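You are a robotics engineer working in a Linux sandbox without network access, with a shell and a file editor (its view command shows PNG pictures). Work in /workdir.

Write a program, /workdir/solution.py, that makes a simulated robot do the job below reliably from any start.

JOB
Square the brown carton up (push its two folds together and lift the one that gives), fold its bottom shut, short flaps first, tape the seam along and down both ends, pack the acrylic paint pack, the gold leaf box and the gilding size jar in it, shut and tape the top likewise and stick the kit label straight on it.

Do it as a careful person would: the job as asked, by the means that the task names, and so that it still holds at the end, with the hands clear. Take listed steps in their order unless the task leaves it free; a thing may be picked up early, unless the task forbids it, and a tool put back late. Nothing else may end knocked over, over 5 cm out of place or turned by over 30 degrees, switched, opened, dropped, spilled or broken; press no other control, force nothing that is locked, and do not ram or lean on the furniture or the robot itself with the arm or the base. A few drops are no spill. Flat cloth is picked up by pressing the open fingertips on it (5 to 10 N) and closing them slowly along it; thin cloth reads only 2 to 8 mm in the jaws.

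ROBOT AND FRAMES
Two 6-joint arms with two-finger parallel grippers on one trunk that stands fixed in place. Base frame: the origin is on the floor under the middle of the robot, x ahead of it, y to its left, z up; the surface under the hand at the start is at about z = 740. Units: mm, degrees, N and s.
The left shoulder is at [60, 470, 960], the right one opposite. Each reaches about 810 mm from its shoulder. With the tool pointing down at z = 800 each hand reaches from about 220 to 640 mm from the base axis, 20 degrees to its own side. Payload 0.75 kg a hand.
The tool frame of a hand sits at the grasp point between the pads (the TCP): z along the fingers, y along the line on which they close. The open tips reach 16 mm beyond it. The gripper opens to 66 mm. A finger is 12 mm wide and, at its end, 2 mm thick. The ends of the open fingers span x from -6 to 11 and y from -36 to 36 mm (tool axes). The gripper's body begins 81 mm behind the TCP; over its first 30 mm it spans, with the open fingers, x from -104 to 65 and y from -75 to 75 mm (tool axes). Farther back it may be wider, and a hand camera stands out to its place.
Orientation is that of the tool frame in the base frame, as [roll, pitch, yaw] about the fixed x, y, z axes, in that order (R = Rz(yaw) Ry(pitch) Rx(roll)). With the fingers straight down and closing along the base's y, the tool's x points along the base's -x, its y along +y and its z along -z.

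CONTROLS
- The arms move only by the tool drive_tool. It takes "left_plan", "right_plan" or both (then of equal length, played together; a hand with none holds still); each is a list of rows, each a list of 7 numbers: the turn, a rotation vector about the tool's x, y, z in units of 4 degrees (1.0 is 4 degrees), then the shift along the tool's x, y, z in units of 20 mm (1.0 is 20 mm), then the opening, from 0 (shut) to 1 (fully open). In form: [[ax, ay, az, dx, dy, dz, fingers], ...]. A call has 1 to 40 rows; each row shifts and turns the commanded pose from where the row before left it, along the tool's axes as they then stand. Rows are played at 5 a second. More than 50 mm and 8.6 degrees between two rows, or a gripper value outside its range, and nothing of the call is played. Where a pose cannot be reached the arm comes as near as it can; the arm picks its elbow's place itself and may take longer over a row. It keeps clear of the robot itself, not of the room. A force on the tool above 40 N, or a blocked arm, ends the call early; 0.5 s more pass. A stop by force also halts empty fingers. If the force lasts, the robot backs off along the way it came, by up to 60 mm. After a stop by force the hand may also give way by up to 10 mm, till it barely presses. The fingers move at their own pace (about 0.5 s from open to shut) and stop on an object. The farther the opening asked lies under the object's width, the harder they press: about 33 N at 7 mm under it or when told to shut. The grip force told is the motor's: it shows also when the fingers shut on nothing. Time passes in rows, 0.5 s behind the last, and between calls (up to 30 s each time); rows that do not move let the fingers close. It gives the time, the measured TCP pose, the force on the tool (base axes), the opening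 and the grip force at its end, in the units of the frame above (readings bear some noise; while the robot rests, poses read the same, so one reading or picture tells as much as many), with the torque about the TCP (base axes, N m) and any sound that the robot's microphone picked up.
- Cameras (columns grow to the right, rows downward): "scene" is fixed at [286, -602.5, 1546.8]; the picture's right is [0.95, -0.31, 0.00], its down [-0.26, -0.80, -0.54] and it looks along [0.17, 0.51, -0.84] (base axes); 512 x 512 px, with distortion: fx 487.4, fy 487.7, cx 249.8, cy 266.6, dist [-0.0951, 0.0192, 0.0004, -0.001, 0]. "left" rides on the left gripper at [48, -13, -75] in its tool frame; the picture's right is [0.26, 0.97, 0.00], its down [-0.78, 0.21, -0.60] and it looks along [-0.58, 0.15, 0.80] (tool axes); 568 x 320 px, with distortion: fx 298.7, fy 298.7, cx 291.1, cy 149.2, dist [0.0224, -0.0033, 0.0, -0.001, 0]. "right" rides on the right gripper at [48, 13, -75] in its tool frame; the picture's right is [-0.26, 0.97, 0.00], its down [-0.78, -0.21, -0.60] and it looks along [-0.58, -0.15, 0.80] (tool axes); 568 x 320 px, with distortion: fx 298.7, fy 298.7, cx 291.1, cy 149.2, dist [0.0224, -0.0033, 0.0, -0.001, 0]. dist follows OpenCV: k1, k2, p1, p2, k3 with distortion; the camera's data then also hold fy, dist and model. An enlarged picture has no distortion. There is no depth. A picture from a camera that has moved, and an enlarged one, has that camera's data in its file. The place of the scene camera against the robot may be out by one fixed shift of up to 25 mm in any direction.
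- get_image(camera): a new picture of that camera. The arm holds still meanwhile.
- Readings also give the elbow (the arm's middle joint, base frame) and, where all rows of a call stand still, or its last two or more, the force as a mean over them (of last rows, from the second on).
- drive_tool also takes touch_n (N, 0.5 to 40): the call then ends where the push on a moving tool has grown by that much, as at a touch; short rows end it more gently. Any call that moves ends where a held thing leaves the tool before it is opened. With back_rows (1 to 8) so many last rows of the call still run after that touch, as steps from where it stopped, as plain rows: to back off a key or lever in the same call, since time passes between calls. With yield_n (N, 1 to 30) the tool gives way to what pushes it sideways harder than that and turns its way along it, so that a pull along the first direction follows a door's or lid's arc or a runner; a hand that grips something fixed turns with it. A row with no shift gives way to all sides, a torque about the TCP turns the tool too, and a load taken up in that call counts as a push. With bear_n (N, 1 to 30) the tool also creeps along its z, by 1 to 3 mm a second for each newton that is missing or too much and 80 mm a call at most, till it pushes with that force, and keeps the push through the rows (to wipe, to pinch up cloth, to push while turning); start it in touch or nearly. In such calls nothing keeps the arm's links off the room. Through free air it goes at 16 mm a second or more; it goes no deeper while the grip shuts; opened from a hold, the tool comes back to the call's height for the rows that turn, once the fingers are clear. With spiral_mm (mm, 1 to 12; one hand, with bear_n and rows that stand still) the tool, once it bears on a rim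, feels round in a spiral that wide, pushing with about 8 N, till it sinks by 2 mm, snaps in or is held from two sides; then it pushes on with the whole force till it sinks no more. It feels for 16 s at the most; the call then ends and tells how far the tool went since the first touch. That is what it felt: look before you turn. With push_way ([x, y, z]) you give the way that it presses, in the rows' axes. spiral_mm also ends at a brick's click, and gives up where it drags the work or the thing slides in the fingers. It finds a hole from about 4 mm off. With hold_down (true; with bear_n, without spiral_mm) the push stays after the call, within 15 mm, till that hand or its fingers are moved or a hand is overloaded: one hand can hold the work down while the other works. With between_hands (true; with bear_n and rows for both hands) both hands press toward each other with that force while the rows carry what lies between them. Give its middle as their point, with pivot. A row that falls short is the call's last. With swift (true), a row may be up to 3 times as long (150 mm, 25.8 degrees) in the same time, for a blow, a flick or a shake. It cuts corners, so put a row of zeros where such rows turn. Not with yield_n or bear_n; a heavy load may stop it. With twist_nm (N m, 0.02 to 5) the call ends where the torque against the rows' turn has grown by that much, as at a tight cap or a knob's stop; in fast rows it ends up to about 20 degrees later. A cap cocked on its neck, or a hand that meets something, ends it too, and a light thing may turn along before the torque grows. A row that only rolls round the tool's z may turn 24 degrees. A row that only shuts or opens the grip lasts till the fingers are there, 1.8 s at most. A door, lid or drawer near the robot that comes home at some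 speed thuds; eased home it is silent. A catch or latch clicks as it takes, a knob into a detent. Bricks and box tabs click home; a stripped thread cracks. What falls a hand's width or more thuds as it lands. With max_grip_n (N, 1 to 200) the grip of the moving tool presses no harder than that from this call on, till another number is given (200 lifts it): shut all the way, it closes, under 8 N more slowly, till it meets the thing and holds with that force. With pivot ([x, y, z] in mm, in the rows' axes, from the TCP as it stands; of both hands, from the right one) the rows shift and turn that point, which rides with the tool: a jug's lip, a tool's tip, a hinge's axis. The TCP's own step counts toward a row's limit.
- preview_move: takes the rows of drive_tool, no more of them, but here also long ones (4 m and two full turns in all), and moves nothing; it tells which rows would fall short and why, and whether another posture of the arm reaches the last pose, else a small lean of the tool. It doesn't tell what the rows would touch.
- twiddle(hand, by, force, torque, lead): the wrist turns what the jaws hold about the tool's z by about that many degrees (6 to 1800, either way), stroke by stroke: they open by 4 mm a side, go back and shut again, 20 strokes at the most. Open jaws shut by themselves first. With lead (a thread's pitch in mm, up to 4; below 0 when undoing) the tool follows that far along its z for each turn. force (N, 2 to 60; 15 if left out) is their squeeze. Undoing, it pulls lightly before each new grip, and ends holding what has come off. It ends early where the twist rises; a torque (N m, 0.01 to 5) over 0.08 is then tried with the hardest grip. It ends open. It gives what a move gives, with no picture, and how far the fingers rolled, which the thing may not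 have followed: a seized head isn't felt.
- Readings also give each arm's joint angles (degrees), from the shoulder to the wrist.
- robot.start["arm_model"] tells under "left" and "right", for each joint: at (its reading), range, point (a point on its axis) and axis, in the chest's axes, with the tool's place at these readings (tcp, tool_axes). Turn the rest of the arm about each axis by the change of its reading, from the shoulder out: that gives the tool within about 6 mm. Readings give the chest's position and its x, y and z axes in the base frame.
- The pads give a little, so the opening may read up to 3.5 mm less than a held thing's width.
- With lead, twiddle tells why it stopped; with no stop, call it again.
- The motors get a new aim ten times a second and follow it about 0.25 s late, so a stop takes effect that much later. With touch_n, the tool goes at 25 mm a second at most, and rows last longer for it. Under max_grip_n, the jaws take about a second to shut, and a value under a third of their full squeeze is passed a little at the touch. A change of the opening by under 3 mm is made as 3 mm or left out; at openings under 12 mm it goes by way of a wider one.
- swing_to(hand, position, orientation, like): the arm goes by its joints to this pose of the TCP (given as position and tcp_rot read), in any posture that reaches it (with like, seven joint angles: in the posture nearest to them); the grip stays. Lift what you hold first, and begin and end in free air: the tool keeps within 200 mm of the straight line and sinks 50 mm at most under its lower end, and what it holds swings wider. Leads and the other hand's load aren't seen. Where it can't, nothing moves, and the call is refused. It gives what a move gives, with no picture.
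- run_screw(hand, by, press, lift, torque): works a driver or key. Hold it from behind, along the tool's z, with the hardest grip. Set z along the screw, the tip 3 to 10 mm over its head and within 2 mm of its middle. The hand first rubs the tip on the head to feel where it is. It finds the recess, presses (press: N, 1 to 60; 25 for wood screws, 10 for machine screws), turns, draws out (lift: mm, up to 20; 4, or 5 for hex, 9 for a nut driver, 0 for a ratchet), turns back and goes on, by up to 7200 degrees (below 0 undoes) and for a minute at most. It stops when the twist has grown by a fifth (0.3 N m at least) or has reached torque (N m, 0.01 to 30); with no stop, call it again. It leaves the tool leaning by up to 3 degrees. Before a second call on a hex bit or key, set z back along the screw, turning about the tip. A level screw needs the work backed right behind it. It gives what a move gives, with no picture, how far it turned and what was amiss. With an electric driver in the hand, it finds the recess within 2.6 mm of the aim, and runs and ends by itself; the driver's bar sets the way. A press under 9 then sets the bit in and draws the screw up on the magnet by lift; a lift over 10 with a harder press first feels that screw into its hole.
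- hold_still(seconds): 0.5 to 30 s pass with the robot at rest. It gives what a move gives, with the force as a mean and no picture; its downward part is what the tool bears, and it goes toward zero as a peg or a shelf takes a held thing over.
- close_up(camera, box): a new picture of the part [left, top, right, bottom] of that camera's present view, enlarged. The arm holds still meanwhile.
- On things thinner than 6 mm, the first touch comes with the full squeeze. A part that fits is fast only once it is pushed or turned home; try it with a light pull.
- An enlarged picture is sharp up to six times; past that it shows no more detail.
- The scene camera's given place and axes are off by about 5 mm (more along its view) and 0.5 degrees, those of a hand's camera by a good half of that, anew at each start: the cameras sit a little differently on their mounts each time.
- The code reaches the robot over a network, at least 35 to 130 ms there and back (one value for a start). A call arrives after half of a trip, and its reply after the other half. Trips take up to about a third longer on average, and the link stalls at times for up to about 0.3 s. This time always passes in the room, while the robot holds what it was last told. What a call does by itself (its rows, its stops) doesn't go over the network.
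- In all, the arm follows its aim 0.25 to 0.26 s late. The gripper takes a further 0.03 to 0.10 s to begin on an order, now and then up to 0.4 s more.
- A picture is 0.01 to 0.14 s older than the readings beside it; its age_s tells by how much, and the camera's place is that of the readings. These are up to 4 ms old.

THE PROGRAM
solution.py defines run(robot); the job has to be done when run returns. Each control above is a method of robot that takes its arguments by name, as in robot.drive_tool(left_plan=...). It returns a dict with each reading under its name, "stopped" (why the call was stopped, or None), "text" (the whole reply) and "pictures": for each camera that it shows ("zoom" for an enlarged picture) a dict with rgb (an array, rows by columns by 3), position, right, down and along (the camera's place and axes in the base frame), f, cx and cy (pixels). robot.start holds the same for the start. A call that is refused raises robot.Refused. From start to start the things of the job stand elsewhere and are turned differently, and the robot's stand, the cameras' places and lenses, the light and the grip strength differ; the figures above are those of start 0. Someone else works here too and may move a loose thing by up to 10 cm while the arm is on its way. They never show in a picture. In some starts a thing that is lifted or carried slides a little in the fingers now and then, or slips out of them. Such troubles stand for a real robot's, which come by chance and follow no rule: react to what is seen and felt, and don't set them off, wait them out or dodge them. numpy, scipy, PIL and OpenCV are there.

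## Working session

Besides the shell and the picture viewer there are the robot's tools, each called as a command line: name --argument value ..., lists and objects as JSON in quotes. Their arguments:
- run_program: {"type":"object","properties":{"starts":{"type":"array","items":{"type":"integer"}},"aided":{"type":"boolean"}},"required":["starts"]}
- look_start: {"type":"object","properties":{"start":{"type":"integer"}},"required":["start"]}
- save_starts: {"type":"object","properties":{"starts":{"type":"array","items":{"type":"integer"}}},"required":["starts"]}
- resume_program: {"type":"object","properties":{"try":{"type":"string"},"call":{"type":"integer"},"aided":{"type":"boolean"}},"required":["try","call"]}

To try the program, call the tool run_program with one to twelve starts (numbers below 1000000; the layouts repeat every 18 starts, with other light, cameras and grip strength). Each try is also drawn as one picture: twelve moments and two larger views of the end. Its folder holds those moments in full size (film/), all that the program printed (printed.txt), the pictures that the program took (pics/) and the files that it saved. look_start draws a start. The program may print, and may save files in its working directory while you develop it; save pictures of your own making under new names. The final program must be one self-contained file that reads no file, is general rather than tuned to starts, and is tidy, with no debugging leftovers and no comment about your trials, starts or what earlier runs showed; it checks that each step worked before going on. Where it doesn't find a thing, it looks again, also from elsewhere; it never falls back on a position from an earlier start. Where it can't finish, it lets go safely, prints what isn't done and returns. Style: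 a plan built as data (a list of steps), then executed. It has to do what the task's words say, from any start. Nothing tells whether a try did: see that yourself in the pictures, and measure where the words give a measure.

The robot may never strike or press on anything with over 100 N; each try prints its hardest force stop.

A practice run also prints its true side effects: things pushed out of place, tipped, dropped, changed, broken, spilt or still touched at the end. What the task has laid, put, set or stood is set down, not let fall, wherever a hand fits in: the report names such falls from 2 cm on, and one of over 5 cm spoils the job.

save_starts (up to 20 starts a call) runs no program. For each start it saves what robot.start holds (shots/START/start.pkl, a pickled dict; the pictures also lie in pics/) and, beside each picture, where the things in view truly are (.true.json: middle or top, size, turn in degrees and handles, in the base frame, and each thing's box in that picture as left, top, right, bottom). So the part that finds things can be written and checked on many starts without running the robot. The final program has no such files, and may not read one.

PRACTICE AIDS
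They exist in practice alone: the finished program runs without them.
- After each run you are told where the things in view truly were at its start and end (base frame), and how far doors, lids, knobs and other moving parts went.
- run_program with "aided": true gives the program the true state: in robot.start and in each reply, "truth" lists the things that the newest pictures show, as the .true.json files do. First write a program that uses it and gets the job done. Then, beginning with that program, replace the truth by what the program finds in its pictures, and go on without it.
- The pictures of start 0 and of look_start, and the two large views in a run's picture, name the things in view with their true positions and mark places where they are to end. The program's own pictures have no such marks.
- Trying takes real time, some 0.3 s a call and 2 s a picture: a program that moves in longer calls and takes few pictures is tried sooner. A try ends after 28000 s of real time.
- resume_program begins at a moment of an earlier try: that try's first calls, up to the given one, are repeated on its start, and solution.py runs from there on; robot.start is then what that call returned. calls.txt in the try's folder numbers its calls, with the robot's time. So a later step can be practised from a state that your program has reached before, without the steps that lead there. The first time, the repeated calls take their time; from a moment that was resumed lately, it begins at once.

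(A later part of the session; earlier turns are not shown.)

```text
truly, parts that move: brown carton left top flap turns from 90 (shut) to 0 (open) degrees: 0 at the start, -62 to 121.1 on the way, 89.9 at the end; brown carton front top flap turns from 90 (shut) to 0 (open) degrees: 0 at the start, -61.3 to 90.3 on the way, 90.2 at the end; brown carton left wall turns from 90 (shut) to 0 (open) degrees: 2 at the start, 2 to 133.7 on the way, 88.5 at the end; brown carton left bottom flap turns from 90 (shut) to 0 (open) degrees: 0 at the start, 0 to 121.4 on the way, 89.7 at the end; brown carton front bottom flap turns from 90 (shut) to 0 (open) degrees: 0 at the start, -3.7 to 90.3 on the way, 90 at the end; brown carton back wall turns from 90 (shut) to 0 (open) degrees: 178 at the start, 46.3 to 178 on the way, 91.5 at the end; brown carton back bottom flap turns from 90 (shut) to 0 (open) degrees: 0 at the start, -1.9 to 90.3 on the way, 90 at the end; brown carton back top flap turns from 90 (shut) to 0 (open) degrees: 0 at the start, -64.8 to 90.1 on the way, 90 at the end
Setback at 'tape the bottom': it has not worked

start 126: the program ran to its end; ended at 1679 s after 803 calls; force stops 0; side effects: none; picture: runs/107_start126/film.png
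truly, at the start (base frame, mm): brown carton middle [408.0, -153.0, 742.0], turned -72.0 degrees; acrylic paint pack middle [326.0, 235.0, 754.0], turned -7.0 degrees; brown carton inside top [366.0, -167.0, 818.0], turned -72.0 degrees; gold leaf box middle [314.0, 109.0, 756.0], turned 82.0 degrees; gilding size jar middle [406.0, 82.0, 760.0], turned -163.0 degrees; kit label middle [539.0, 113.0, 815.0], turned -102.0 degrees; brown carton left bottom flap middle [318.0, -151.0, 748.0], turned to 0.0 degrees (shut 90.0, open 0.0); brown carton front bottom flap middle [324.0, -181.0, 742.0], turned to 0.0 degrees (shut 90.0, open 0.0); brown carton left wall middle [399.0, -125.0, 748.0], turned to 2.0 degrees (shut 90.0, open 0.0); brown carton back bottom flap middle [370.0, -323.0, 751.0], turned to 0.0 degrees (shut 90.0, open 0.0); brown carton back wall middle [455.0, -296.0, 751.0], turned to 178.0 degrees (shut 90.0, open 0.0); brown carton left top flap middle [480.0, -98.0, 748.0], turned to 0.0 degrees (shut 90.0, open 0.0); brown carton front top flap middle [493.0, -126.0, 742.0], turned to 0.0 degrees (shut 90.0, open 0.0); brown carton right bottom flap middle [383.0, -351.0, 744.0], turned to -0.0 degrees (shut 90.0, open 0.0); brown carton right wall middle [464.0, -325.0, 744.0], turned to 2.0 degrees (shut 90.0, open 0.0); label feeder middle [564.0, 108.0, 777.0], turned -102.0 degrees
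truly, at the end (base frame, mm): brown carton middle [431.0, -108.0, 792.0], turned -59.0 degrees; kit label middle [340.0, -165.0, 845.0], turned -148.0 degrees
truly, parts that move: brown carton left bottom flap turns from 90 (shut) to 0 (open) degrees: 0 at the start, 0 to 121.4 on the way, 89.7 at the end; brown carton front bottom flap turns from 90 (shut) to 0 (open) degrees: 0 at the start, -1.9 to 90.3 on the way, 90 at the end; brown carton left wall turns from 90 (shut) to 0 (open) degrees: 2 at the start, 2 to 133.8 on the way, 88 at the end; brown carton back bottom flap turns from 90 (shut) to 0 (open) degrees: 0 at the start, 0 to 90.3 on the way, 90 at the end; brown carton back wall turns from 90 (shut) to 0 (open) degrees: 178 at the start, 46.2 to 178 on the way, 92 at the end; brown carton left top flap turns from 90 (shut) to 0 (open) degrees: 0 at the start, -59.4 to 121 on the way, 89.9 at the end; brown carton front top flap turns from 90 (shut) to 0 (open) degrees: 0 at the start, -59.1 to 90.3 on the way, 90.2 at the end; brown carton right bottom flap turns from 90 (shut) to 0 (open) degrees: -0 at the start, -0 to 124.6 on the way, 89.7 at the end
Setback at 'stand it top up': a move was stopped: stopped in row 6 (left hand): the held thing left the tool; the commanded pose is now the measured one

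start 128: the program ran to its end; ended at 1874 s after 992 calls; force stops 0; side effects: none; picture: runs/107_start128/film.png
truly, at the start (base frame, mm): acrylic paint pack middle [340.0, 203.0, 754.0], turned -18.0 degrees; brown carton inside top [320.0, -102.0, 818.0], turned -73.0 degrees; gold leaf box middle [315.0, 95.0, 756.0], turned 180.0 degrees; gilding size jar middle [337.0, 315.0, 760.0], turned -67.0 degrees; kit label middle [470.0, 132.0, 815.0], turned -104.0 degrees; brown carton left wall middle [355.0, -61.0, 748.0], turned to 2.0 degrees (shut 90.0, open 0.0); brown carton left bottom flap middle [273.0, -85.0, 748.0], turned to 0.0 degrees (shut 90.0, open 0.0); label feeder middle [495.0, 126.0, 777.0], turned -104.0 degrees; brown carton front bottom flap middle [278.0, -115.0, 742.0], turned to 0.0 degrees (shut 90.0, open 0.0); brown carton left top flap middle [436.0, -37.0, 748.0], turned to 0.0 degrees (shut 90.0, open 0.0); brown carton front top flap middle [448.0, -64.0, 742.0], turned to 0.0 degrees (shut 90.0, open 0.0); brown carton back wall middle [406.0, -233.0, 751.0], turned to 178.0 degrees (shut 90.0, open 0.0); brown carton back bottom flap middle [321.0, -259.0, 751.0], turned to 0.0 degrees (shut 90.0, open 0.0); brown carton back top flap middle [491.0, -208.0, 751.0], turned to 0.0 degrees (shut 90.0, open 0.0); brown carton right wall middle [415.0, -262.0, 744.0], turned to 2.0 degrees (shut 90.0, open 0.0); brown carton right bottom flap middle [333.0, -286.0, 744.0], turned to -0.0 degrees (shut 90.0, open 0.0)
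truly, at the end (base frame, mm): brown carton middle [427.0, -112.0, 792.0], turned -58.0 degrees; kit label middle [341.0, -174.0, 845.0], turned -147.0 degrees; brown carton right top flap middle [399.0, -214.0, 839.0], turned to 89.9 degrees (shut 90.0, open 0.0); brown carton back top flap middle [332.0, -179.0, 843.0], turned to 90.2 degrees (shut 90.0, open 0.0); brown carton right wall middle [421.0, -246.0, 792.0], turned to 87.7 degrees (shut 90.0, open 0.0); red tape gun middle [489.0, -426.0, 769.0], turned 28.0 degrees; brown carton front top flap middle [394.0, -132.0, 843.0], turned to 90.2 degrees (shut 90.0, open 0.0); brown carton back wall middle [300.0, -199.0, 792.0], turned to 92.3 degrees (shut 90.0, open 0.0); brown carton left top flap middle [328.0, -97.0, 839.0], turned to 89.9 degrees (shut 90.0, open 0.0)
truly, parts that move: brown carton left wall turns from 90 (shut) to 0 (open) degrees: 2 at the start, 2 to 133.4 on the way, 87.7 at the end; brown carton left bottom flap turns from 90 (shut) to 0 (open) degrees: 0 at the start, 0 to 121.4 on the way, 89.7 at the end; brown carton front bottom flap turns from 90 (shut) to 0 (open) degrees: 0 at the start, -1.2 to 90.3 on the way, 90 at the end; brown carton left top flap turns from 90 (shut) to 0 (open) degrees: 0 at the start, -60.9 to 119.8 on the way, 89.9 at the end; brown carton front top flap turns from 90 (shut) to 0 (open) degrees: 0 at the start, -59.8 to 90.3 on the way, 90.2 at the end; brown carton back wall turns from 90 (shut) to 0 (open) degrees: 178 at the start, 46.6 to 178 on the way, 92.3 at the end; brown carton back bottom flap turns from 90 (shut) to 0 (open) degrees: 0 at the start, 0 to 90.3 on the way, 90 at the end; brown carton back top flap turns from 90 (shut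) to 0 (open) degrees: 0 at the start, -62.6 to 90.3 on the way, 90.2 at the end
Setback at 'tape the bottom': a move was stopped: stopped in row 5 (right hand): the held thing left the tool; the commanded pose is now the measured one
```

```bash
cd /workdir; ls; ls src; cat /tmp/st.sh; ls -d */ | tail -30
```

```text
__pycache__
dev
pics
runs
shots
solution.py
src
start0
v
build.sh
cfg.json
dev_common.py
dev_log.py
dry.py
off.py
s1_geom.py
s2_arm.py
s3_world.py
s4_1pic.py
s4_2eyes.py
s5_steps.py
s6_main.py
#!/bin/bash
# st.sh RUN step-regex : compact log of the steps whose header matches
awk -v p="^== ($2) " '/^==/{on=($0 ~ p)} on' /workdir/runs/$1/log.txt | grep -v "heard: rip$\|confirm True\|${X:-zzzz}" | awk '/^             true/{ if (last ~ /find|confirm|update/ && T) print; last=""; next } {last=$0; print}' T=$T | sed 's/  */ /g; s/\. / /g; s/\.\]/]/g; s/\[ /[/g; s/ \]/]/g; s/, real [0-9]*//' | cut -c1-${W:-150}
__pycache__/
dev/
pics/
runs/
shots/
src/
start0/
v/
```

```bash
cd /workdir; cat src/s5_steps.py
```

```text
# ---------------------------------------------------------------------------- shared moves

class Grasp(NamedTuple):
    """How a hand holds a thing."""
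    arm: Arm
    pose: np.ndarray    # of the hand, in the thing's frame
    width: float
    opening: float      # with which the hand comes to the thing
    squeeze: float
    load: Load

    @property
    def holds(self):
        return self.arm.width > self.width - 4


class Job:
    """The robot at work, with what it knows and what it holds."""

    def __init__(self, robot):
        self.rig = Rig(robot)
        self.scene = Scene()
        self.eyes = Eyes(self.rig, self.scene)
        self.left, self.right = self.rig.arms
        self.held = None        # a thing in hand, the grasp, and the pose it was taken from
        self.homes = {}         # where things that have slipped were taken from
        self.holds_flaps = False    # which spring open when they are let go
        self.retries = 0        # of the present step

    def begin(self, *tracks):
        """Bring the arms to the starts of their tracks."""
        for track in tracks:
            self.rig.travel(track.arm, track.rows[0, :6], self.scene.room(), track.rows[0, 6])

    def play(self, name, *tracks, **options):
        self.rig.play(*(track[name] for track in tracks), **options)

    def close_in(self, *tracks):
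        self.play("near", *tracks)
        self.rig.settle(*(track.arm for track in tracks))

    def approach(self, *tracks):
        self.begin(*tracks)
        self.close_in(*tracks)

    def reach(self, thing, plan, what, hands=2):
        """Plan a move, clear its way and bring the hands of its first tracks close to the thing;
        all over again if the thing then turns out to be elsewhere."""
        if self.retries:
            self.eyes.find(thing)
        for attempt in range(6):
            move = feasible(plan(), what)
            if move.cartons and make_way(self, move):
                continue
            tracks = move.tracks[:hands]
            idle = self.rig.other(tracks[0].arm)
            if idle.is_free and ball_gaps(tracks[0].balls(), idle.body()).min() < (40 if hands == 2 else 150):
                self.eyes.rest(idle, origin(thing.pose))
            self.begin(*tracks)
            if self.eyes.confirm(thing, 2, attempt):
                self.close_in(*tracks)
                if self.eyes.confirm(thing, 5, attempt):
                    return move
                self.rig.play(*(track["near"].reversed() for track in tracks))
            self.eyes.find(thing)
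        raise Trouble(f"the {thing.name} does not stay in one place")

    def pick_up(self, thing, grasp, track):
        arm = grasp.arm
        self.play("in", track)
        require(np.linalg.norm(arm.miss) < 8, f"the hand does not get round the {thing.name}")
        self.play("shut", track, max_grip_n=grasp.squeeze)
        require(abs(arm.width - grasp.width) < 4, f"the jaws have missed the {thing.name}")
        self.held = thing, grasp, self.homes.pop(thing.name, arm.target @ invert(grasp.pose))
        arm.load, thing.pose = grasp.load, None
        self.play("lift", track)
        self.check_hold()

    def check_hold(self):
        thing, grasp, _ = self.held
        require(grasp.holds, f"the {thing.name} has slipped")

    def set_down(self, track):
        """Set down the thing in hand; returns its pose."""
        _, grasp, _ = self.held
        self.approach(track)
        self.check_hold()
        self.play("down", track)
        pose = grasp.arm.target @ invert(grasp.pose)
        self.held, grasp.arm.load = None, Load()
        self.play("open", track)
        self.play("leave", track)
        return pose

    def put_back(self):
        thing, grasp, home = self.held
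        tracks = (put_track(grasp, shift(*aside) @ home, self.scene.room())
                  for aside in itertools.product((0, -20, 20), repeat=2))
        pose = self.set_down(feasible(first_possible(tracks), f"put the {thing.name} back", AT_A_PINCH))
        thing.pose = shift(*(origin(pose) - origin(home))[:2]) @ home

    def draw_back(self, arm):
        """Ease the hand's push, open it a little if it is empty, and take it up and back."""
        grip = arm.row[6] if arm.load.weight else min(1, (arm.width + 12) / JAWS)
        ways = ((50, 0), (40, 40), (0, 50), (0, 0))
        if not arm.load.weight and arm.row[6] == 0:
            ways = ((10, 60), (0, 40)) + ways
        legs = ({"away": [Key(arm.target, grip, rows=4), Key(shift(z=up) @ arm.target @ back(out), grip)]}
                for up, out in ways)
        tracks = (Track(arm, way, Room([]), start=arm.row) for way in legs)
        self.play("away", feasible(first_possible(tracks), "draw back", -math.inf))

    def notice_loss(self):
        """If the thing in hand is gone, expect it under the hand; returns it if that is on the table."""
        if not self.held or self.held[1].holds:
            return None
        (thing, grasp, home), carton = self.held, self.scene.carton
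        thing.pose = shift(*(origin(grasp.arm.pose) - origin(home @ grasp.pose))[:2]) @ home
        self.held, self.homes[thing.name], grasp.arm.load = None, home, Load()
        if isinstance(thing, Item) and carton.stands_on_bottom and carton.is_under(origin(thing.pose)):
            return thing.settle_in(carton, thing.pose)
        return thing

    def let_go(self):
        """Put back what is in hand, free both hands, and look for what has slipped."""
        lost = None
        for arm in (self.right, self.left):
            for _ in range(3):
                lost = self.notice_loss() or lost
                with suppress(Trouble):
                    self.draw_back(arm)
                    if self.held and self.held[1].arm is arm:
                        self.put_back()
                    break
        if self.holds_flaps:
            self.scene.carton, self.holds_flaps = self.scene.carton.sprung(), False
        if lost:
            self.eyes.find(lost)


class Move(NamedTuple):
    """Tracks for the hands, and the shapes that the carton goes through meanwhile."""
    tracks: tuple
    cartons: tuple = ()
    limit: float = AMPLE
    grasp: Grasp = None
    cramps: Callable = None     # tells of an item whether it would be hard to get at afterwards

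    @property
    def spare(self):
        return min([self.limit] + [track.spare for track in self.tracks])

    def carton_balls(self):
        return np.array([as_balls(np.vstack([panel.dots(25) for panel in carton.boxes()]))
                         for carton in self.cartons])

    def heeding(self, room):
        """The move, rated also by how near the carton comes to the things in the room."""
        if self.spare <= 0:
            return self
        balls = self.carton_balls()
        gap = gaps(balls, room.boxes)
        return self._replace(limit=min(self.limit, leeway(gap.min() + max(0, AMPLE - gap[0]) + 2),
                                       room.loose_gaps(balls[1:] if len(balls) > 1 else balls).min() - 3))

    def touches(self, item):
        balls = [track.balls() for track in self.tracks] + [self.carton_balls()] * bool(self.cartons)
        return (min(gaps(each, [item.box()]).min() for each in balls) < IN_THE_WAY
                or bool(self.cramps and self.cramps(item)))


def best_track(arm, variants, room, **how):
    return best_of(Track(arm, legs, room, **how) for legs in variants)


def feasible(option, what, least=0.0):
    require(option is not None and option.spare > least, f"no room or reach to {what}")
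    return option


def pick_track(grasp, poses, room, lift=80):
    """The best way to take a thing from above, as if it had one of these poses."""
    def legs(pose):
        def key(opening, up=0, **how):
            return Key(shift(z=up) @ pose @ grasp.pose, opening, **how)

        return {"near": [key(grasp.opening, 90), key(grasp.opening, 40)], "in": [key(grasp.opening, pace=10)],
                "shut": [key(0), key(0, rows=7)], "lift": [key(0, lift, pace=15)]}

    return best_track(grasp.arm, map(legs, poses), room, may_flip=False)


def put_track(grasp, pose, room, clear=80):
    def key(opening, up=0, **how):
        return Key(shift(z=up) @ pose @ grasp.pose, opening, **how)

    held, loose = grasp.width / JAWS, min(1, (grasp.width + 10) / JAWS)
    legs = {"near": [key(held, clear), key(held, 14)], "down": [key(held, 1, pace=4)],
            "open": [key(loose, rows=3)], "leave": [key(loose, clear + 10, pace=15)]}
    track = Track(grasp.arm, legs, room, load=grasp.load, may_flip=False)
    if track.rows is not None:
        track.rows[:track.spans["down"][-1].stop, 6] = 0
    return track


def work_room(scene):
    """The obstacles for work on the carton."""
    return Room(scene.boxes(scene.carton, *scene.items), [item.box() for item in scene.loose_items()])


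def make_way(job, *moves):
    """Set aside the loose items that lie in the way of these moves; tells if there were any."""
    for count in range(2 * len(job.scene.items)):
        blocking = [item for item in job.scene.loose_items() if any(m.touches(item) for m in moves)]
        if not blocking:
            return count > 0
        set_aside(job, blocking, moves)
    raise Trouble("things remain in the way")


# ---------------------------------------------------------------------------- moving the carton

class Hold(NamedTuple):
    """A hand on the carton: its pose (or one for each stage), opening and push in the carton's frame."""
    pose: np.ndarray
    grip: float
    push: np.ndarray
    friction: float = 0.0       # that the hand has to overcome on the way
    give: float = 0.0           # how far the carton yields before the hand holds it


def carrying(hold, way):
    """A hand that takes the carton along by pressing on it."""
    hands, pushes = way @ hold.pose, way[:, :3, :3] @ hold.push

    def key(stage, gap=0, lift=0, pressed=0, pull=NOWHERE, **how):
        return Key(shift(*(lift * Z - gap * unit(pushes[stage]))) @ hands[stage], hold.grip,
                   pressed * pushes[stage] + pull, **how)

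    steps = np.diff(origin(hands), axis=0)
    pulls = hold.friction * steps / (np.linalg.norm(steps, axis=1, keepdims=True) + .1)
    return {"near": [key(0, hold.give + 30, 40), key(0, hold.give + 15)],
            "take": [key(0, pace=6), key(0, pressed=1, rows=3)],
            "move": [key(stage, pressed=1, pull=pull, pace=12) for stage, pull in enumerate(pulls, 1)]
            + [key(-1, pressed=1)],
            "leave": [key(-1, rows=3), key(-1, hold.give + 15, pace=15), key(-1, hold.give + 30, 40)]}


def carry_move(job, carton, way, left_ways, right_ways):
    """The best of each hand's ways, if it has any, to take the carton through the poses of `way`."""
    room = work_room(job.scene)
    move = Move((), tuple(replace(carton, pose=pose) for pose in way)).heeding(room)
    for arm, variants in ((job.left, left_ways), (job.right, right_ways)):
        if variants and move.spare > 0:
            move = move._replace(tracks=move.tracks + (best_track(arm, variants, room),))
    return move


def carry(job, move, pinched=False):
    arms = [track.arm for track in move.tracks]
    job.play("take", *move.tracks, max_grip_n=HARDEST)
    if pinched:
        check_pinch(*arms)
    job.play("move", *move.tracks)
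    job.rig.settle(*arms, within=2.5)
    job.scene.carton = move.cartons[-1].upright()
    job.play("leave", *move.tracks)


def level_ways(first, last):
    """Ways along the table from one pose to the other; the turn and the sideways shift each come
    all along, late or early."""
    shares = np.linspace(0, 1, 9)
    timings = [timing.clip(0, 1) for timing in (shares, (shares - .4) / .6, shares / .6)]
    for sideways, turned in itertools.product(timings, timings):
        way = blend(first, last, turned)
        way[:, :3, 3] = origin(first) + np.c_[shares, sideways, shares] * (origin(last) - origin(first))
        yield way


DRAG_PRESS = 14.0
GYRATION = 105.0    # radius at which the table's friction acts on the flat carton


def pressed_flat(carton):
    """The lying carton as it is under a finger, and by how much it yields till then."""
    return Carton.lying(carton.base, FLAT), WIDTH * sin(carton.shear - FLAT)


def drag_move(job, carton, goal):
    """Both hands press the lying carton flat and take it along."""
    flat, give = pressed_flat(carton)

    def ways(side, pull, spots, way):
        for (dip, toward), (x, y) in itertools.product(((58, 70), (50, 50), (50, 90), (38, 65)), spots):
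            hand = invert(flat.pose) @ flat.base @ shift(x, y, 14) @ aim(-side * toward, dip)
            yield carrying(Hold(hand, 0, -DRAG_PRESS * Y, pull, give), way)

    return best_of(carry_move(job, flat, way, ways(1, 3.5, ((-20, 50), (-90, 50), (-90, -30), (-100, 80)), way),
                              ways(-1, 6, ((-20, -190), (-90, -190)), way))
                   for way in level_ways(flat.pose, goal.pose))


def trailing(pose, spots):
    """The poses of a flat carton that swings behind a finger which goes through the spots."""
    way = [pose]
    for here, there in zip(spots, spots[1:]):
        lever = here - origin(way[-1])
        turn = np.cross(lever, there - here)[2] / (GYRATION ** 2 + lever @ lever)
        way.append(shift(*there) @ rot_z(np.degrees(turn)) @ shift(*-here) @ way[-1])
    return way


def fetch_move(job, carton, misplacement):
    """The right hand alone presses the lying carton flat and takes it as near to its place as it can."""
    flat, give = pressed_flat(carton)
    middle = flat.base @ shift(0, -WIDTH / 2, 14)

    def option(spots):
        holds = (Hold(aim(toward, 58), 0, -DRAG_PRESS * Z, 6, give) for toward in (70, 40, 100, 10))
        way = np.array([shift(*spot) for spot in spots])
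        return carry_move(job, flat, trailing(flat.pose, spots), None, (carrying(hold, way) for hold in holds))

    paths = [place(middle, (x, y, 0)) + np.linspace(NOWHERE, (ahead, aside, 0), 7)
             for x, y, ahead, aside in itertools.product((-70, 0, 70), range(-120, 121, 30),
                                                         range(-160, 81, 30), range(-60, 181, 30))]
    paths.sort(key=lambda spots: misplacement(flat.at(trailing(flat.pose, spots)[-1]).base))
    return best_of(map(option, paths))


def tow_move(job, carton, goal):
    """Each hand sets a long flap of the open carton upright and draws it along the table."""
    def legs(side, style, way):
        wall = NEAR if side > 0 else FAR
        first, last = carton.flaps[0, wall], goal.flaps[0, wall]

        def key(pose, angle, grip=0, out=0, **how):
            return Key(flap_grip(pose, side, angle, *style) @ back(out), grip, **how)

        start, end = way[0], way[-1]
        bends = np.r_[np.linspace(first, last + (last - first) * .8, 8), last]
        return {"near": [key(start, first, .6, 55), key(start, first, .6, 35)],
                "take": [key(start, first, .6, pace=10), key(start, first), key(start, first, rows=5)],
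< truncated lines 344-845 >
..., dip)
        load = replace(grasp.load, balls=place_balls(invert(grasp.pose), GUN_BALLS))
        return Move((Track(job.right, stroke_legs(carton, dip, 7 + 3 * (job.retries % 2)),
                           scene.room(scene.carton, scene.gun, *scene.items), load=load),), grasp=grasp), dip

    return best_of(map(option, GUN_DIPS), lambda pair: min(2 * pair[0].spare, AMPLE))


def steadying_track(job, carton):
    """The left hand holds the carton down, off to the side where the gun will pass."""
    def legs(toward, dip):
        def key(up, press=0, **how):
            return Key(top_of(carton) @ shift(60, -58, up) @ aim(toward, dip), 0, -press * Z, **how)

        return {"near": [key(40), key(30)], "press": [key(9), key(9, 26, rows=5)],
                "leave": [key(9, rows=3), key(40)]}

    return first_fair(Track(job.left, legs(*style), work_room(job.scene))
                      for style in ((122, 37), (130, 37), (138, 39), (140, 46)))


def sealing_move(job, carton):
    """All that it still takes to shut and tape the carton where it stands, to rate the place."""
    *folding, cover = closing_move(job, carton).tracks
    tracks, shut = (cover,), carton
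    if carton.flaps[0].min() < 70:
        tracks += (*folding, *short_flap_move(job, carton).tracks)
        shut = carton.at(shift(5, 15) @ carton.pose @ rot_z(-5))
    if Move(tracks).spare > 0:
        tracks += (steadying_track(job, shut), *stroke_move(job, shut)[0].tracks)
    return Move(tracks, (carton,)).heeding(work_room(job.scene))


def tape_shows(job, arm):
    """Whether tape shows along the arm's half of the seam and down its end of the carton."""
    top, end = top_of(job.scene.carton), arm.side * (LENGTH / 2 + CARD)
    stations = [(end, -12), (end, -30)] + [(arm.side * along, CARD / 2) for along in (10, 50, 90)]
    points = place(top, [(x, y + dy, z) for x, z in stations for y in (0, -52, 52)
                         for dy in (-5, 0, 5)]).reshape(-1, 3, 3, 3)
    found = np.zeros(len(stations), bool)
    for picture in job.eyes.inspect(arm, place(top, (end, 0, -15)), top[:3, :3] @ (arm.side, 0, .7)):
        warmth = picture.warmth(points).mean(-1)
        found |= warmth[:, 0] > np.fmax(warmth[:, 1], warmth[:, 2]) + .12
        if found.all():
            return True
    return False


def take_gun(job, most):
    """Pick up the gun with at most that angle between fingers and handle."""
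    gun = job.scene.gun

    def option(dip):
        grasp = gun_grasp(job.right, dip)
        handle = shift(*origin(grasp.pose))
        askew = (gun.pose @ handle @ rot_z(turn) @ invert(handle) for turn in (0, 6, -6, 12, -12))
        return Move((pick_track(grasp, askew, job.scene.room(gun), 100),), grasp=grasp)

    move = job.reach(gun, lambda: best_of(map(option, (most, 44, 41))), "take the tape gun", hands=1)
    job.pick_up(gun, move.grasp, move.tracks[0])


def tape_seam(job):
    scene, arm = job.scene, job.right
    if job.left.is_free:
        cover_flaps(job)
        job.eyes.update(scene.carton)
    move, dip = stroke_move(job, scene.carton)
    stroke, grip = feasible(move, "tape the seam").tracks[0], move.grasp.pose
    planned_for = scene.carton.pose

    def corrected(end):
        """The stroke, moved by as much as the gun has slid in the jaws and that end of the carton has shifted."""
        job.check_hold()
        job.eyes.update(scene.carton)
        roller = place(job.eyes.in_hand(scene.gun, arm, grip).thing.pose, ROLLER)
        slide = roller - place(arm.pose @ invert(grip), ROLLER)
        require(np.linalg.norm(slide) < 40, "the tape gun sits askew in the jaws")
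        spot = end * LENGTH / 2 * X
        return stroke.shifted(place(scene.carton.pose, spot) - place(planned_for, spot) - slide)

    take_gun(job, dip)
    job.approach(stroke)
    job.check_hold()
    job.play("seat", stroke)
    job.play("round", stroke)
    job.rig.settle(arm)
    job.play("start", corrected(-1))
    job.holds_flaps = False
    job.draw_back(job.left)
    steady = feasible(steadying_track(job, scene.carton), "hold the carton", AT_A_PINCH)
    job.approach(steady)
    job.play("press", steady)
    finish = corrected(1)
    job.play("finish", finish)
    job.play("leave", finish)
    job.put_back()
    job.play("leave", steady)


def return_gun(job):
    """A gun that has slipped out of the hand is taken back to its place."""
    if job.scene.gun.name in job.homes:
        take_gun(job, GUN_DIPS[-1])
        job.put_back()


def tow_to_sealing(job):
    """While spread flaps bar the carton's ends, it is drawn along by its long flaps."""
    carton, mover = job.scene.carton, lift_move
    if carton.flaps[0, [LEFT, RIGHT]].min() < -12:
        carton, mover = carton.with_flaps((NEAR, FAR), -8), tow_move
    relocate(job, mover, [carton.moved_to(*p) for p in sealing_places(job.scene)], sealing_move,
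             "shut and tape the carton")


# ---------------------------------------------------------------------------- the items

ITEM_GRIP, ITEM_BITE = 10.0, 14.0       # squeeze, and how far the fingertips reach down the sides
SNUG = 6.0      # how much nearer to other things than a hand an item may come


def item_grasps(arm, item, turns=(0,), tilts=(0, 14, -14, 26, -26)):
    """Ways to hold the item with the jaws across its width."""
    points = item.box(np.eye(4)).dots(28)
    room_along = (item.size[0] - item.size[1]) / 3
    for tilt, turn, along in itertools.product(tilts, turns, sorted({0, room_along, -room_along}, key=abs)):
        grip = shift(along, 0, item.size[2] - ITEM_BITE) @ aim(turn, 90 - tilt)
        held = place(invert(grip), points)
        yield Grasp(arm, grip, item.size[1] - 1, 1.0, ITEM_GRIP, Load(as_balls(held, -SNUG), 1.0, held.mean(0)))


def item_pick(item, grasp, room):
    """The best way to the item. A round one may be taken from any side; any one may be taken a
    little askew, as it rocks into line with the jaws."""
    turns, held = (0, 180) if item.turns else range(0, 360, 30), shift(*origin(grasp.pose))
    poses = (item.pose @ rot_z(turn) @ held @ rot_x(lean) @ invert(held) for lean in (0, 8, -8) for turn in turns)
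    return pick_track(grasp, poses, room)


def move_item(job, item, plan, what):
    """Pick the item up and set it down, as the two tracks of the plan have it; returns its pose."""
    move = job.reach(item, plan, what, hands=1)
    job.pick_up(item, move.grasp, move.tracks[0])
    return job.set_down(move.tracks[1])


def free_poses(scene, item, moves):
    """Poses on the left of the table in which the item is easy to take and out of the moves' way."""
    obstacles = scene.room(item).boxes
    for y, x, turn in itertools.product(np.arange(scene.left_edge - 38, 100, -25),
                                        np.arange(scene.near_edge + 40, 580, 25), (0, 180, 90, 270)):
        pose = shift(x, y, TABLE) @ rot_z(turn)
        foot = as_balls(item.box(pose).dots(20))
        if (foot[:, 0].min() > scene.near_edge + 12 and foot[:, 1].max() < scene.left_edge - 10
                and gaps(foot, obstacles) > 30 and not any(move.touches(item.at(pose)) for move in moves)):
            yield pose


def aside_move(job, item, moves):
    def option(grasp):
        move = Move((item_pick(item, grasp, job.scene.room(item)),), grasp=grasp)
        if move.spare <= 0:
            return move
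        put = best_of(put_track(grasp, pose, job.scene.room(item)) for pose in free_poses(job.scene, item, moves))
        return move._replace(tracks=move.tracks + (put,)) if put else move._replace(limit=0)

    return best_of(map(option, item_grasps(job.left, item, tilts=(0, 14, -14, 26, -26, 40, -40))), patience=3)


def set_aside(job, items, moves):
    """Move one of the items to a free spot."""
    item = best_of(items, lambda each: aside_move(job, each, moves).spare)
    pose = move_item(job, item, lambda: aside_move(job, item, moves), f"set the {item.name} aside")
    item.pose = shift(*pose[:2, 3], TABLE) @ rot_z(heading(pose))
    job.eyes.find(item)


def slot_puts(job, carton, item, slots):
    """Grasps, and tracks that set the item down in one of the slots, leaning away from the end wall."""
    packed = job.scene.packed_boxes(carton)
    above_floor = [panel for i, panel in enumerate(carton.boxes()) if i % 3 < 2]
    room = Room(job.scene.boxes(carton, item) + above_floor + packed)
    slots = [slot for slot in slots if gaps(as_balls(item.box(carton.pose @ slot).dots(20)), packed) > 0]
    for lean, grasp, slot in itertools.product((9, 14), item_grasps(job.left, item, (0, 180)), slots):
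        edge = math.copysign(item.size[1] / 2, slot[0, 3])
        leaning = slot @ shift(y=edge) @ rot_x(-math.copysign(lean, edge)) @ shift(y=-edge)
        yield grasp, put_track(grasp, carton.pose @ leaning, room, clear=140)


def stowing_move(job, carton, item):
    """The best way to take the item and set it into the carton."""
    room = Room(job.scene.boxes(carton, item) + carton.boxes())

    def option(grasp, put):
        return Move((item_pick(item, grasp, room), put) if put.spare > 0 else (put,), grasp=grasp)

    return best_of(itertools.starmap(option, slot_puts(job, carton, item, item.slots)))


def packing_move(job, carton):
    """All that it takes to spread the flaps and reach every slot, to rate the place."""
    moves = [spread_move(job, carton, walls) for walls in ((NEAR, FAR), (LEFT, RIGHT))]
    spread = carton.with_flaps(range(4), SPREAD_REST)
    move = Move(sum((m.tracks for m in moves), ()), (carton.with_flaps(range(4), SPREAD),),
                min(m.limit for m in moves), cramps=lambda item: stowing_move(job, spread, item).spare < 1)
    for item in job.scene.loose_items():
        if move.spare > 0:
            put = best_of((track for _, track in slot_puts(job, spread, item, item.slots[-1:])), patience=0)
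            move = move._replace(limit=min(move.limit, AMPLE if put.spare > 2 else put.spare - 1))
    return move


def pack_item(job, index):
    item, carton = job.scene.items[index], job.scene.carton
    if item.pose is None:
        job.eyes.discover([item])
        item.slot = None
    job.eyes.rest(job.right, origin(carton.pose))
    if stowing_move(job, carton, item).spare <= 0:
        set_aside(job, [item], [])
    item.settle_in(carton, move_item(job, item, lambda: stowing_move(job, carton, item), f"pack the {item.name}"))


def item_shows(job, item):
    """Whether the item's top, and not the carton's floor, shows in its slot."""
    top = job.scene.carton.pose @ item.slot @ shift(z=item.size[2])
    shares = np.linspace(-.25, .25, 5)
    points = place(top, [(x, y, 0) for x in shares * item.size[0] for y in shares * item.size[1]])
    return any((picture.shares("card", points[None]) < .5).mean() > .3
               for picture in job.eyes.inspect(job.left, origin(top), Z))


# ---------------------------------------------------------------------------- the label

LABEL_BITE, LABEL_ACROSS = 14.0, 31.0


def peeling_legs(feeder, pinch):
    def key(ahead, up, grip=0, dip=22, **how):
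        return Key(feeder @ shift(LABEL_EDGE + LABEL_BITE + ahead, 0, FEEDER_HEIGHT + up)
                   @ rot_y(dip) @ pinch, grip, **how)

    return {"near": [key(-60, 60, .45), key(-35, 8, .45)], "in": [key(0, 3, .45, pace=8)],
            "shut": [key(0, 5), key(0, 5, rows=5)],
            "peel": [key(6, 16, dip=34, pace=4), key(18, 40, dip=45, pace=4),
                     key(36, 78, dip=45, pace=4), key(36, 130, dip=45, pace=8)]}


def laying_legs(spot, pinch):
    """The label's far end touches first; the hand then comes down in an arc about that end."""
    free = LABEL_LENGTH - LABEL_BITE - 2

    def key(angle, grip=0, out=0, up=0, **how):
        tip = shift(LABEL_LENGTH / 2 - free * cos(angle) - out, 0, free * sin(angle) + up)
        return Key(spot @ tip @ rot_y(28) @ pinch, grip, **how)

    return {"near": [key(41, up=50), key(41, up=18)],
            "lay": [key(41, pace=3)] + [key(angle, rows=2) for angle in range(35, 4, -5)],
            "leave": [key(5, .2, up=6, rows=4), key(5, .2, 22, 6, pace=3), key(5, .2, 60, 40)]}


def dabbing_legs(spot, dip):
    def dab(along):
        def key(up, press=0, **how):
            return Key(spot @ shift(along, 0, up) @ aim(180, dip), .6, -press * Z, **how)

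        return [key(25), key(5, pace=8), key(5, 12, rows=4), key(5, rows=2), key(25), key(60)]

    first = dab(42)
    return {"near": [first[5], first[0]], "press": first[1:3],
            "dab": first[3:5] + [key for along in (14, -14, -42) for key in dab(along)[:5]]
            + dab(-42)[5:]}


def label_spot(carton):
    return top_of(carton) @ shift(0, LABEL_ACROSS, CARD / 2) @ rot_z(180)


def label_move(job, carton):
    scene, spot = job.scene, label_spot(carton)
    room, by_feeder = work_room(scene), Room(scene.boxes(carton, scene.feeder) + carton.boxes())
    sheet = np.array([(x, y, 0) for x in (0, 50, 100) for y in (-38, 38)], float)
    dab = best_track(job.right, (dabbing_legs(spot, dip) for dip in (58, 50, 68)), room)

    def option(pinch):
        return Move((Track(job.left, peeling_legs(scene.feeder.pose, pinch), by_feeder),
                     Track(job.left, laying_legs(spot, pinch), room,
                           load=Load(as_balls(place(invert(pinch), sheet), 10))), dab), (carton,))

    return best_of(option(aim(skew, 0, roll)) for skew in (0, -15, 15, -30, -45, -60) for roll in (90, -90))


def make_room_for_label(job):
    scene = job.scene
    job.eyes.find(scene.feeder)
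    if label_move(job, scene.carton).spare < 2:
        places = itertools.product((-170, -200, -130, -230), (0, -30, 30), (126, 115))
        relocate(job, lift_move, [scene.carton.moved_to(max(370, scene.near_edge + 100) + x, y, toward)
                                  for y, x, toward in places], label_move, "get at the label")


def label_skew(job):
    """By how many degrees the label on the carton is turned; None if there is none."""
    label = Thing("kit label", [LABEL], pose=label_spot(job.scene.carton))
    for picture in job.eyes.inspect(job.left, origin(label.pose), Z):
        result = fit([picture], lambda values: label.varied(values).boxes(), label.spread,
                     (30, 20, 12, 7, 4, 3), BACKDROP)
        if result.sure:
            return result.values[2]


def stick_label(job):
    require(not job.retries or label_skew(job) is None, "the label is on, but askew")
    peel, lay, dab = job.reach(
        job.scene.feeder, lambda: label_move(job, job.scene.carton), "stick the label on", hands=1).tracks
    job.play("in", peel)
    job.play("shut", peel, max_grip_n=HARDEST)
    job.play("peel", peel)
    job.left.load = lay.load
    job.approach(lay)
    job.play("lay", lay)
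    job.left.load = Load()
    job.approach(dab)
    job.play("press", dab)
    job.play("leave", lay)
    job.play("dab", dab)


def clear_hands(job):
    for arm in job.rig.arms:
        job.eyes.rest(arm, origin(job.scene.carton.pose))
```

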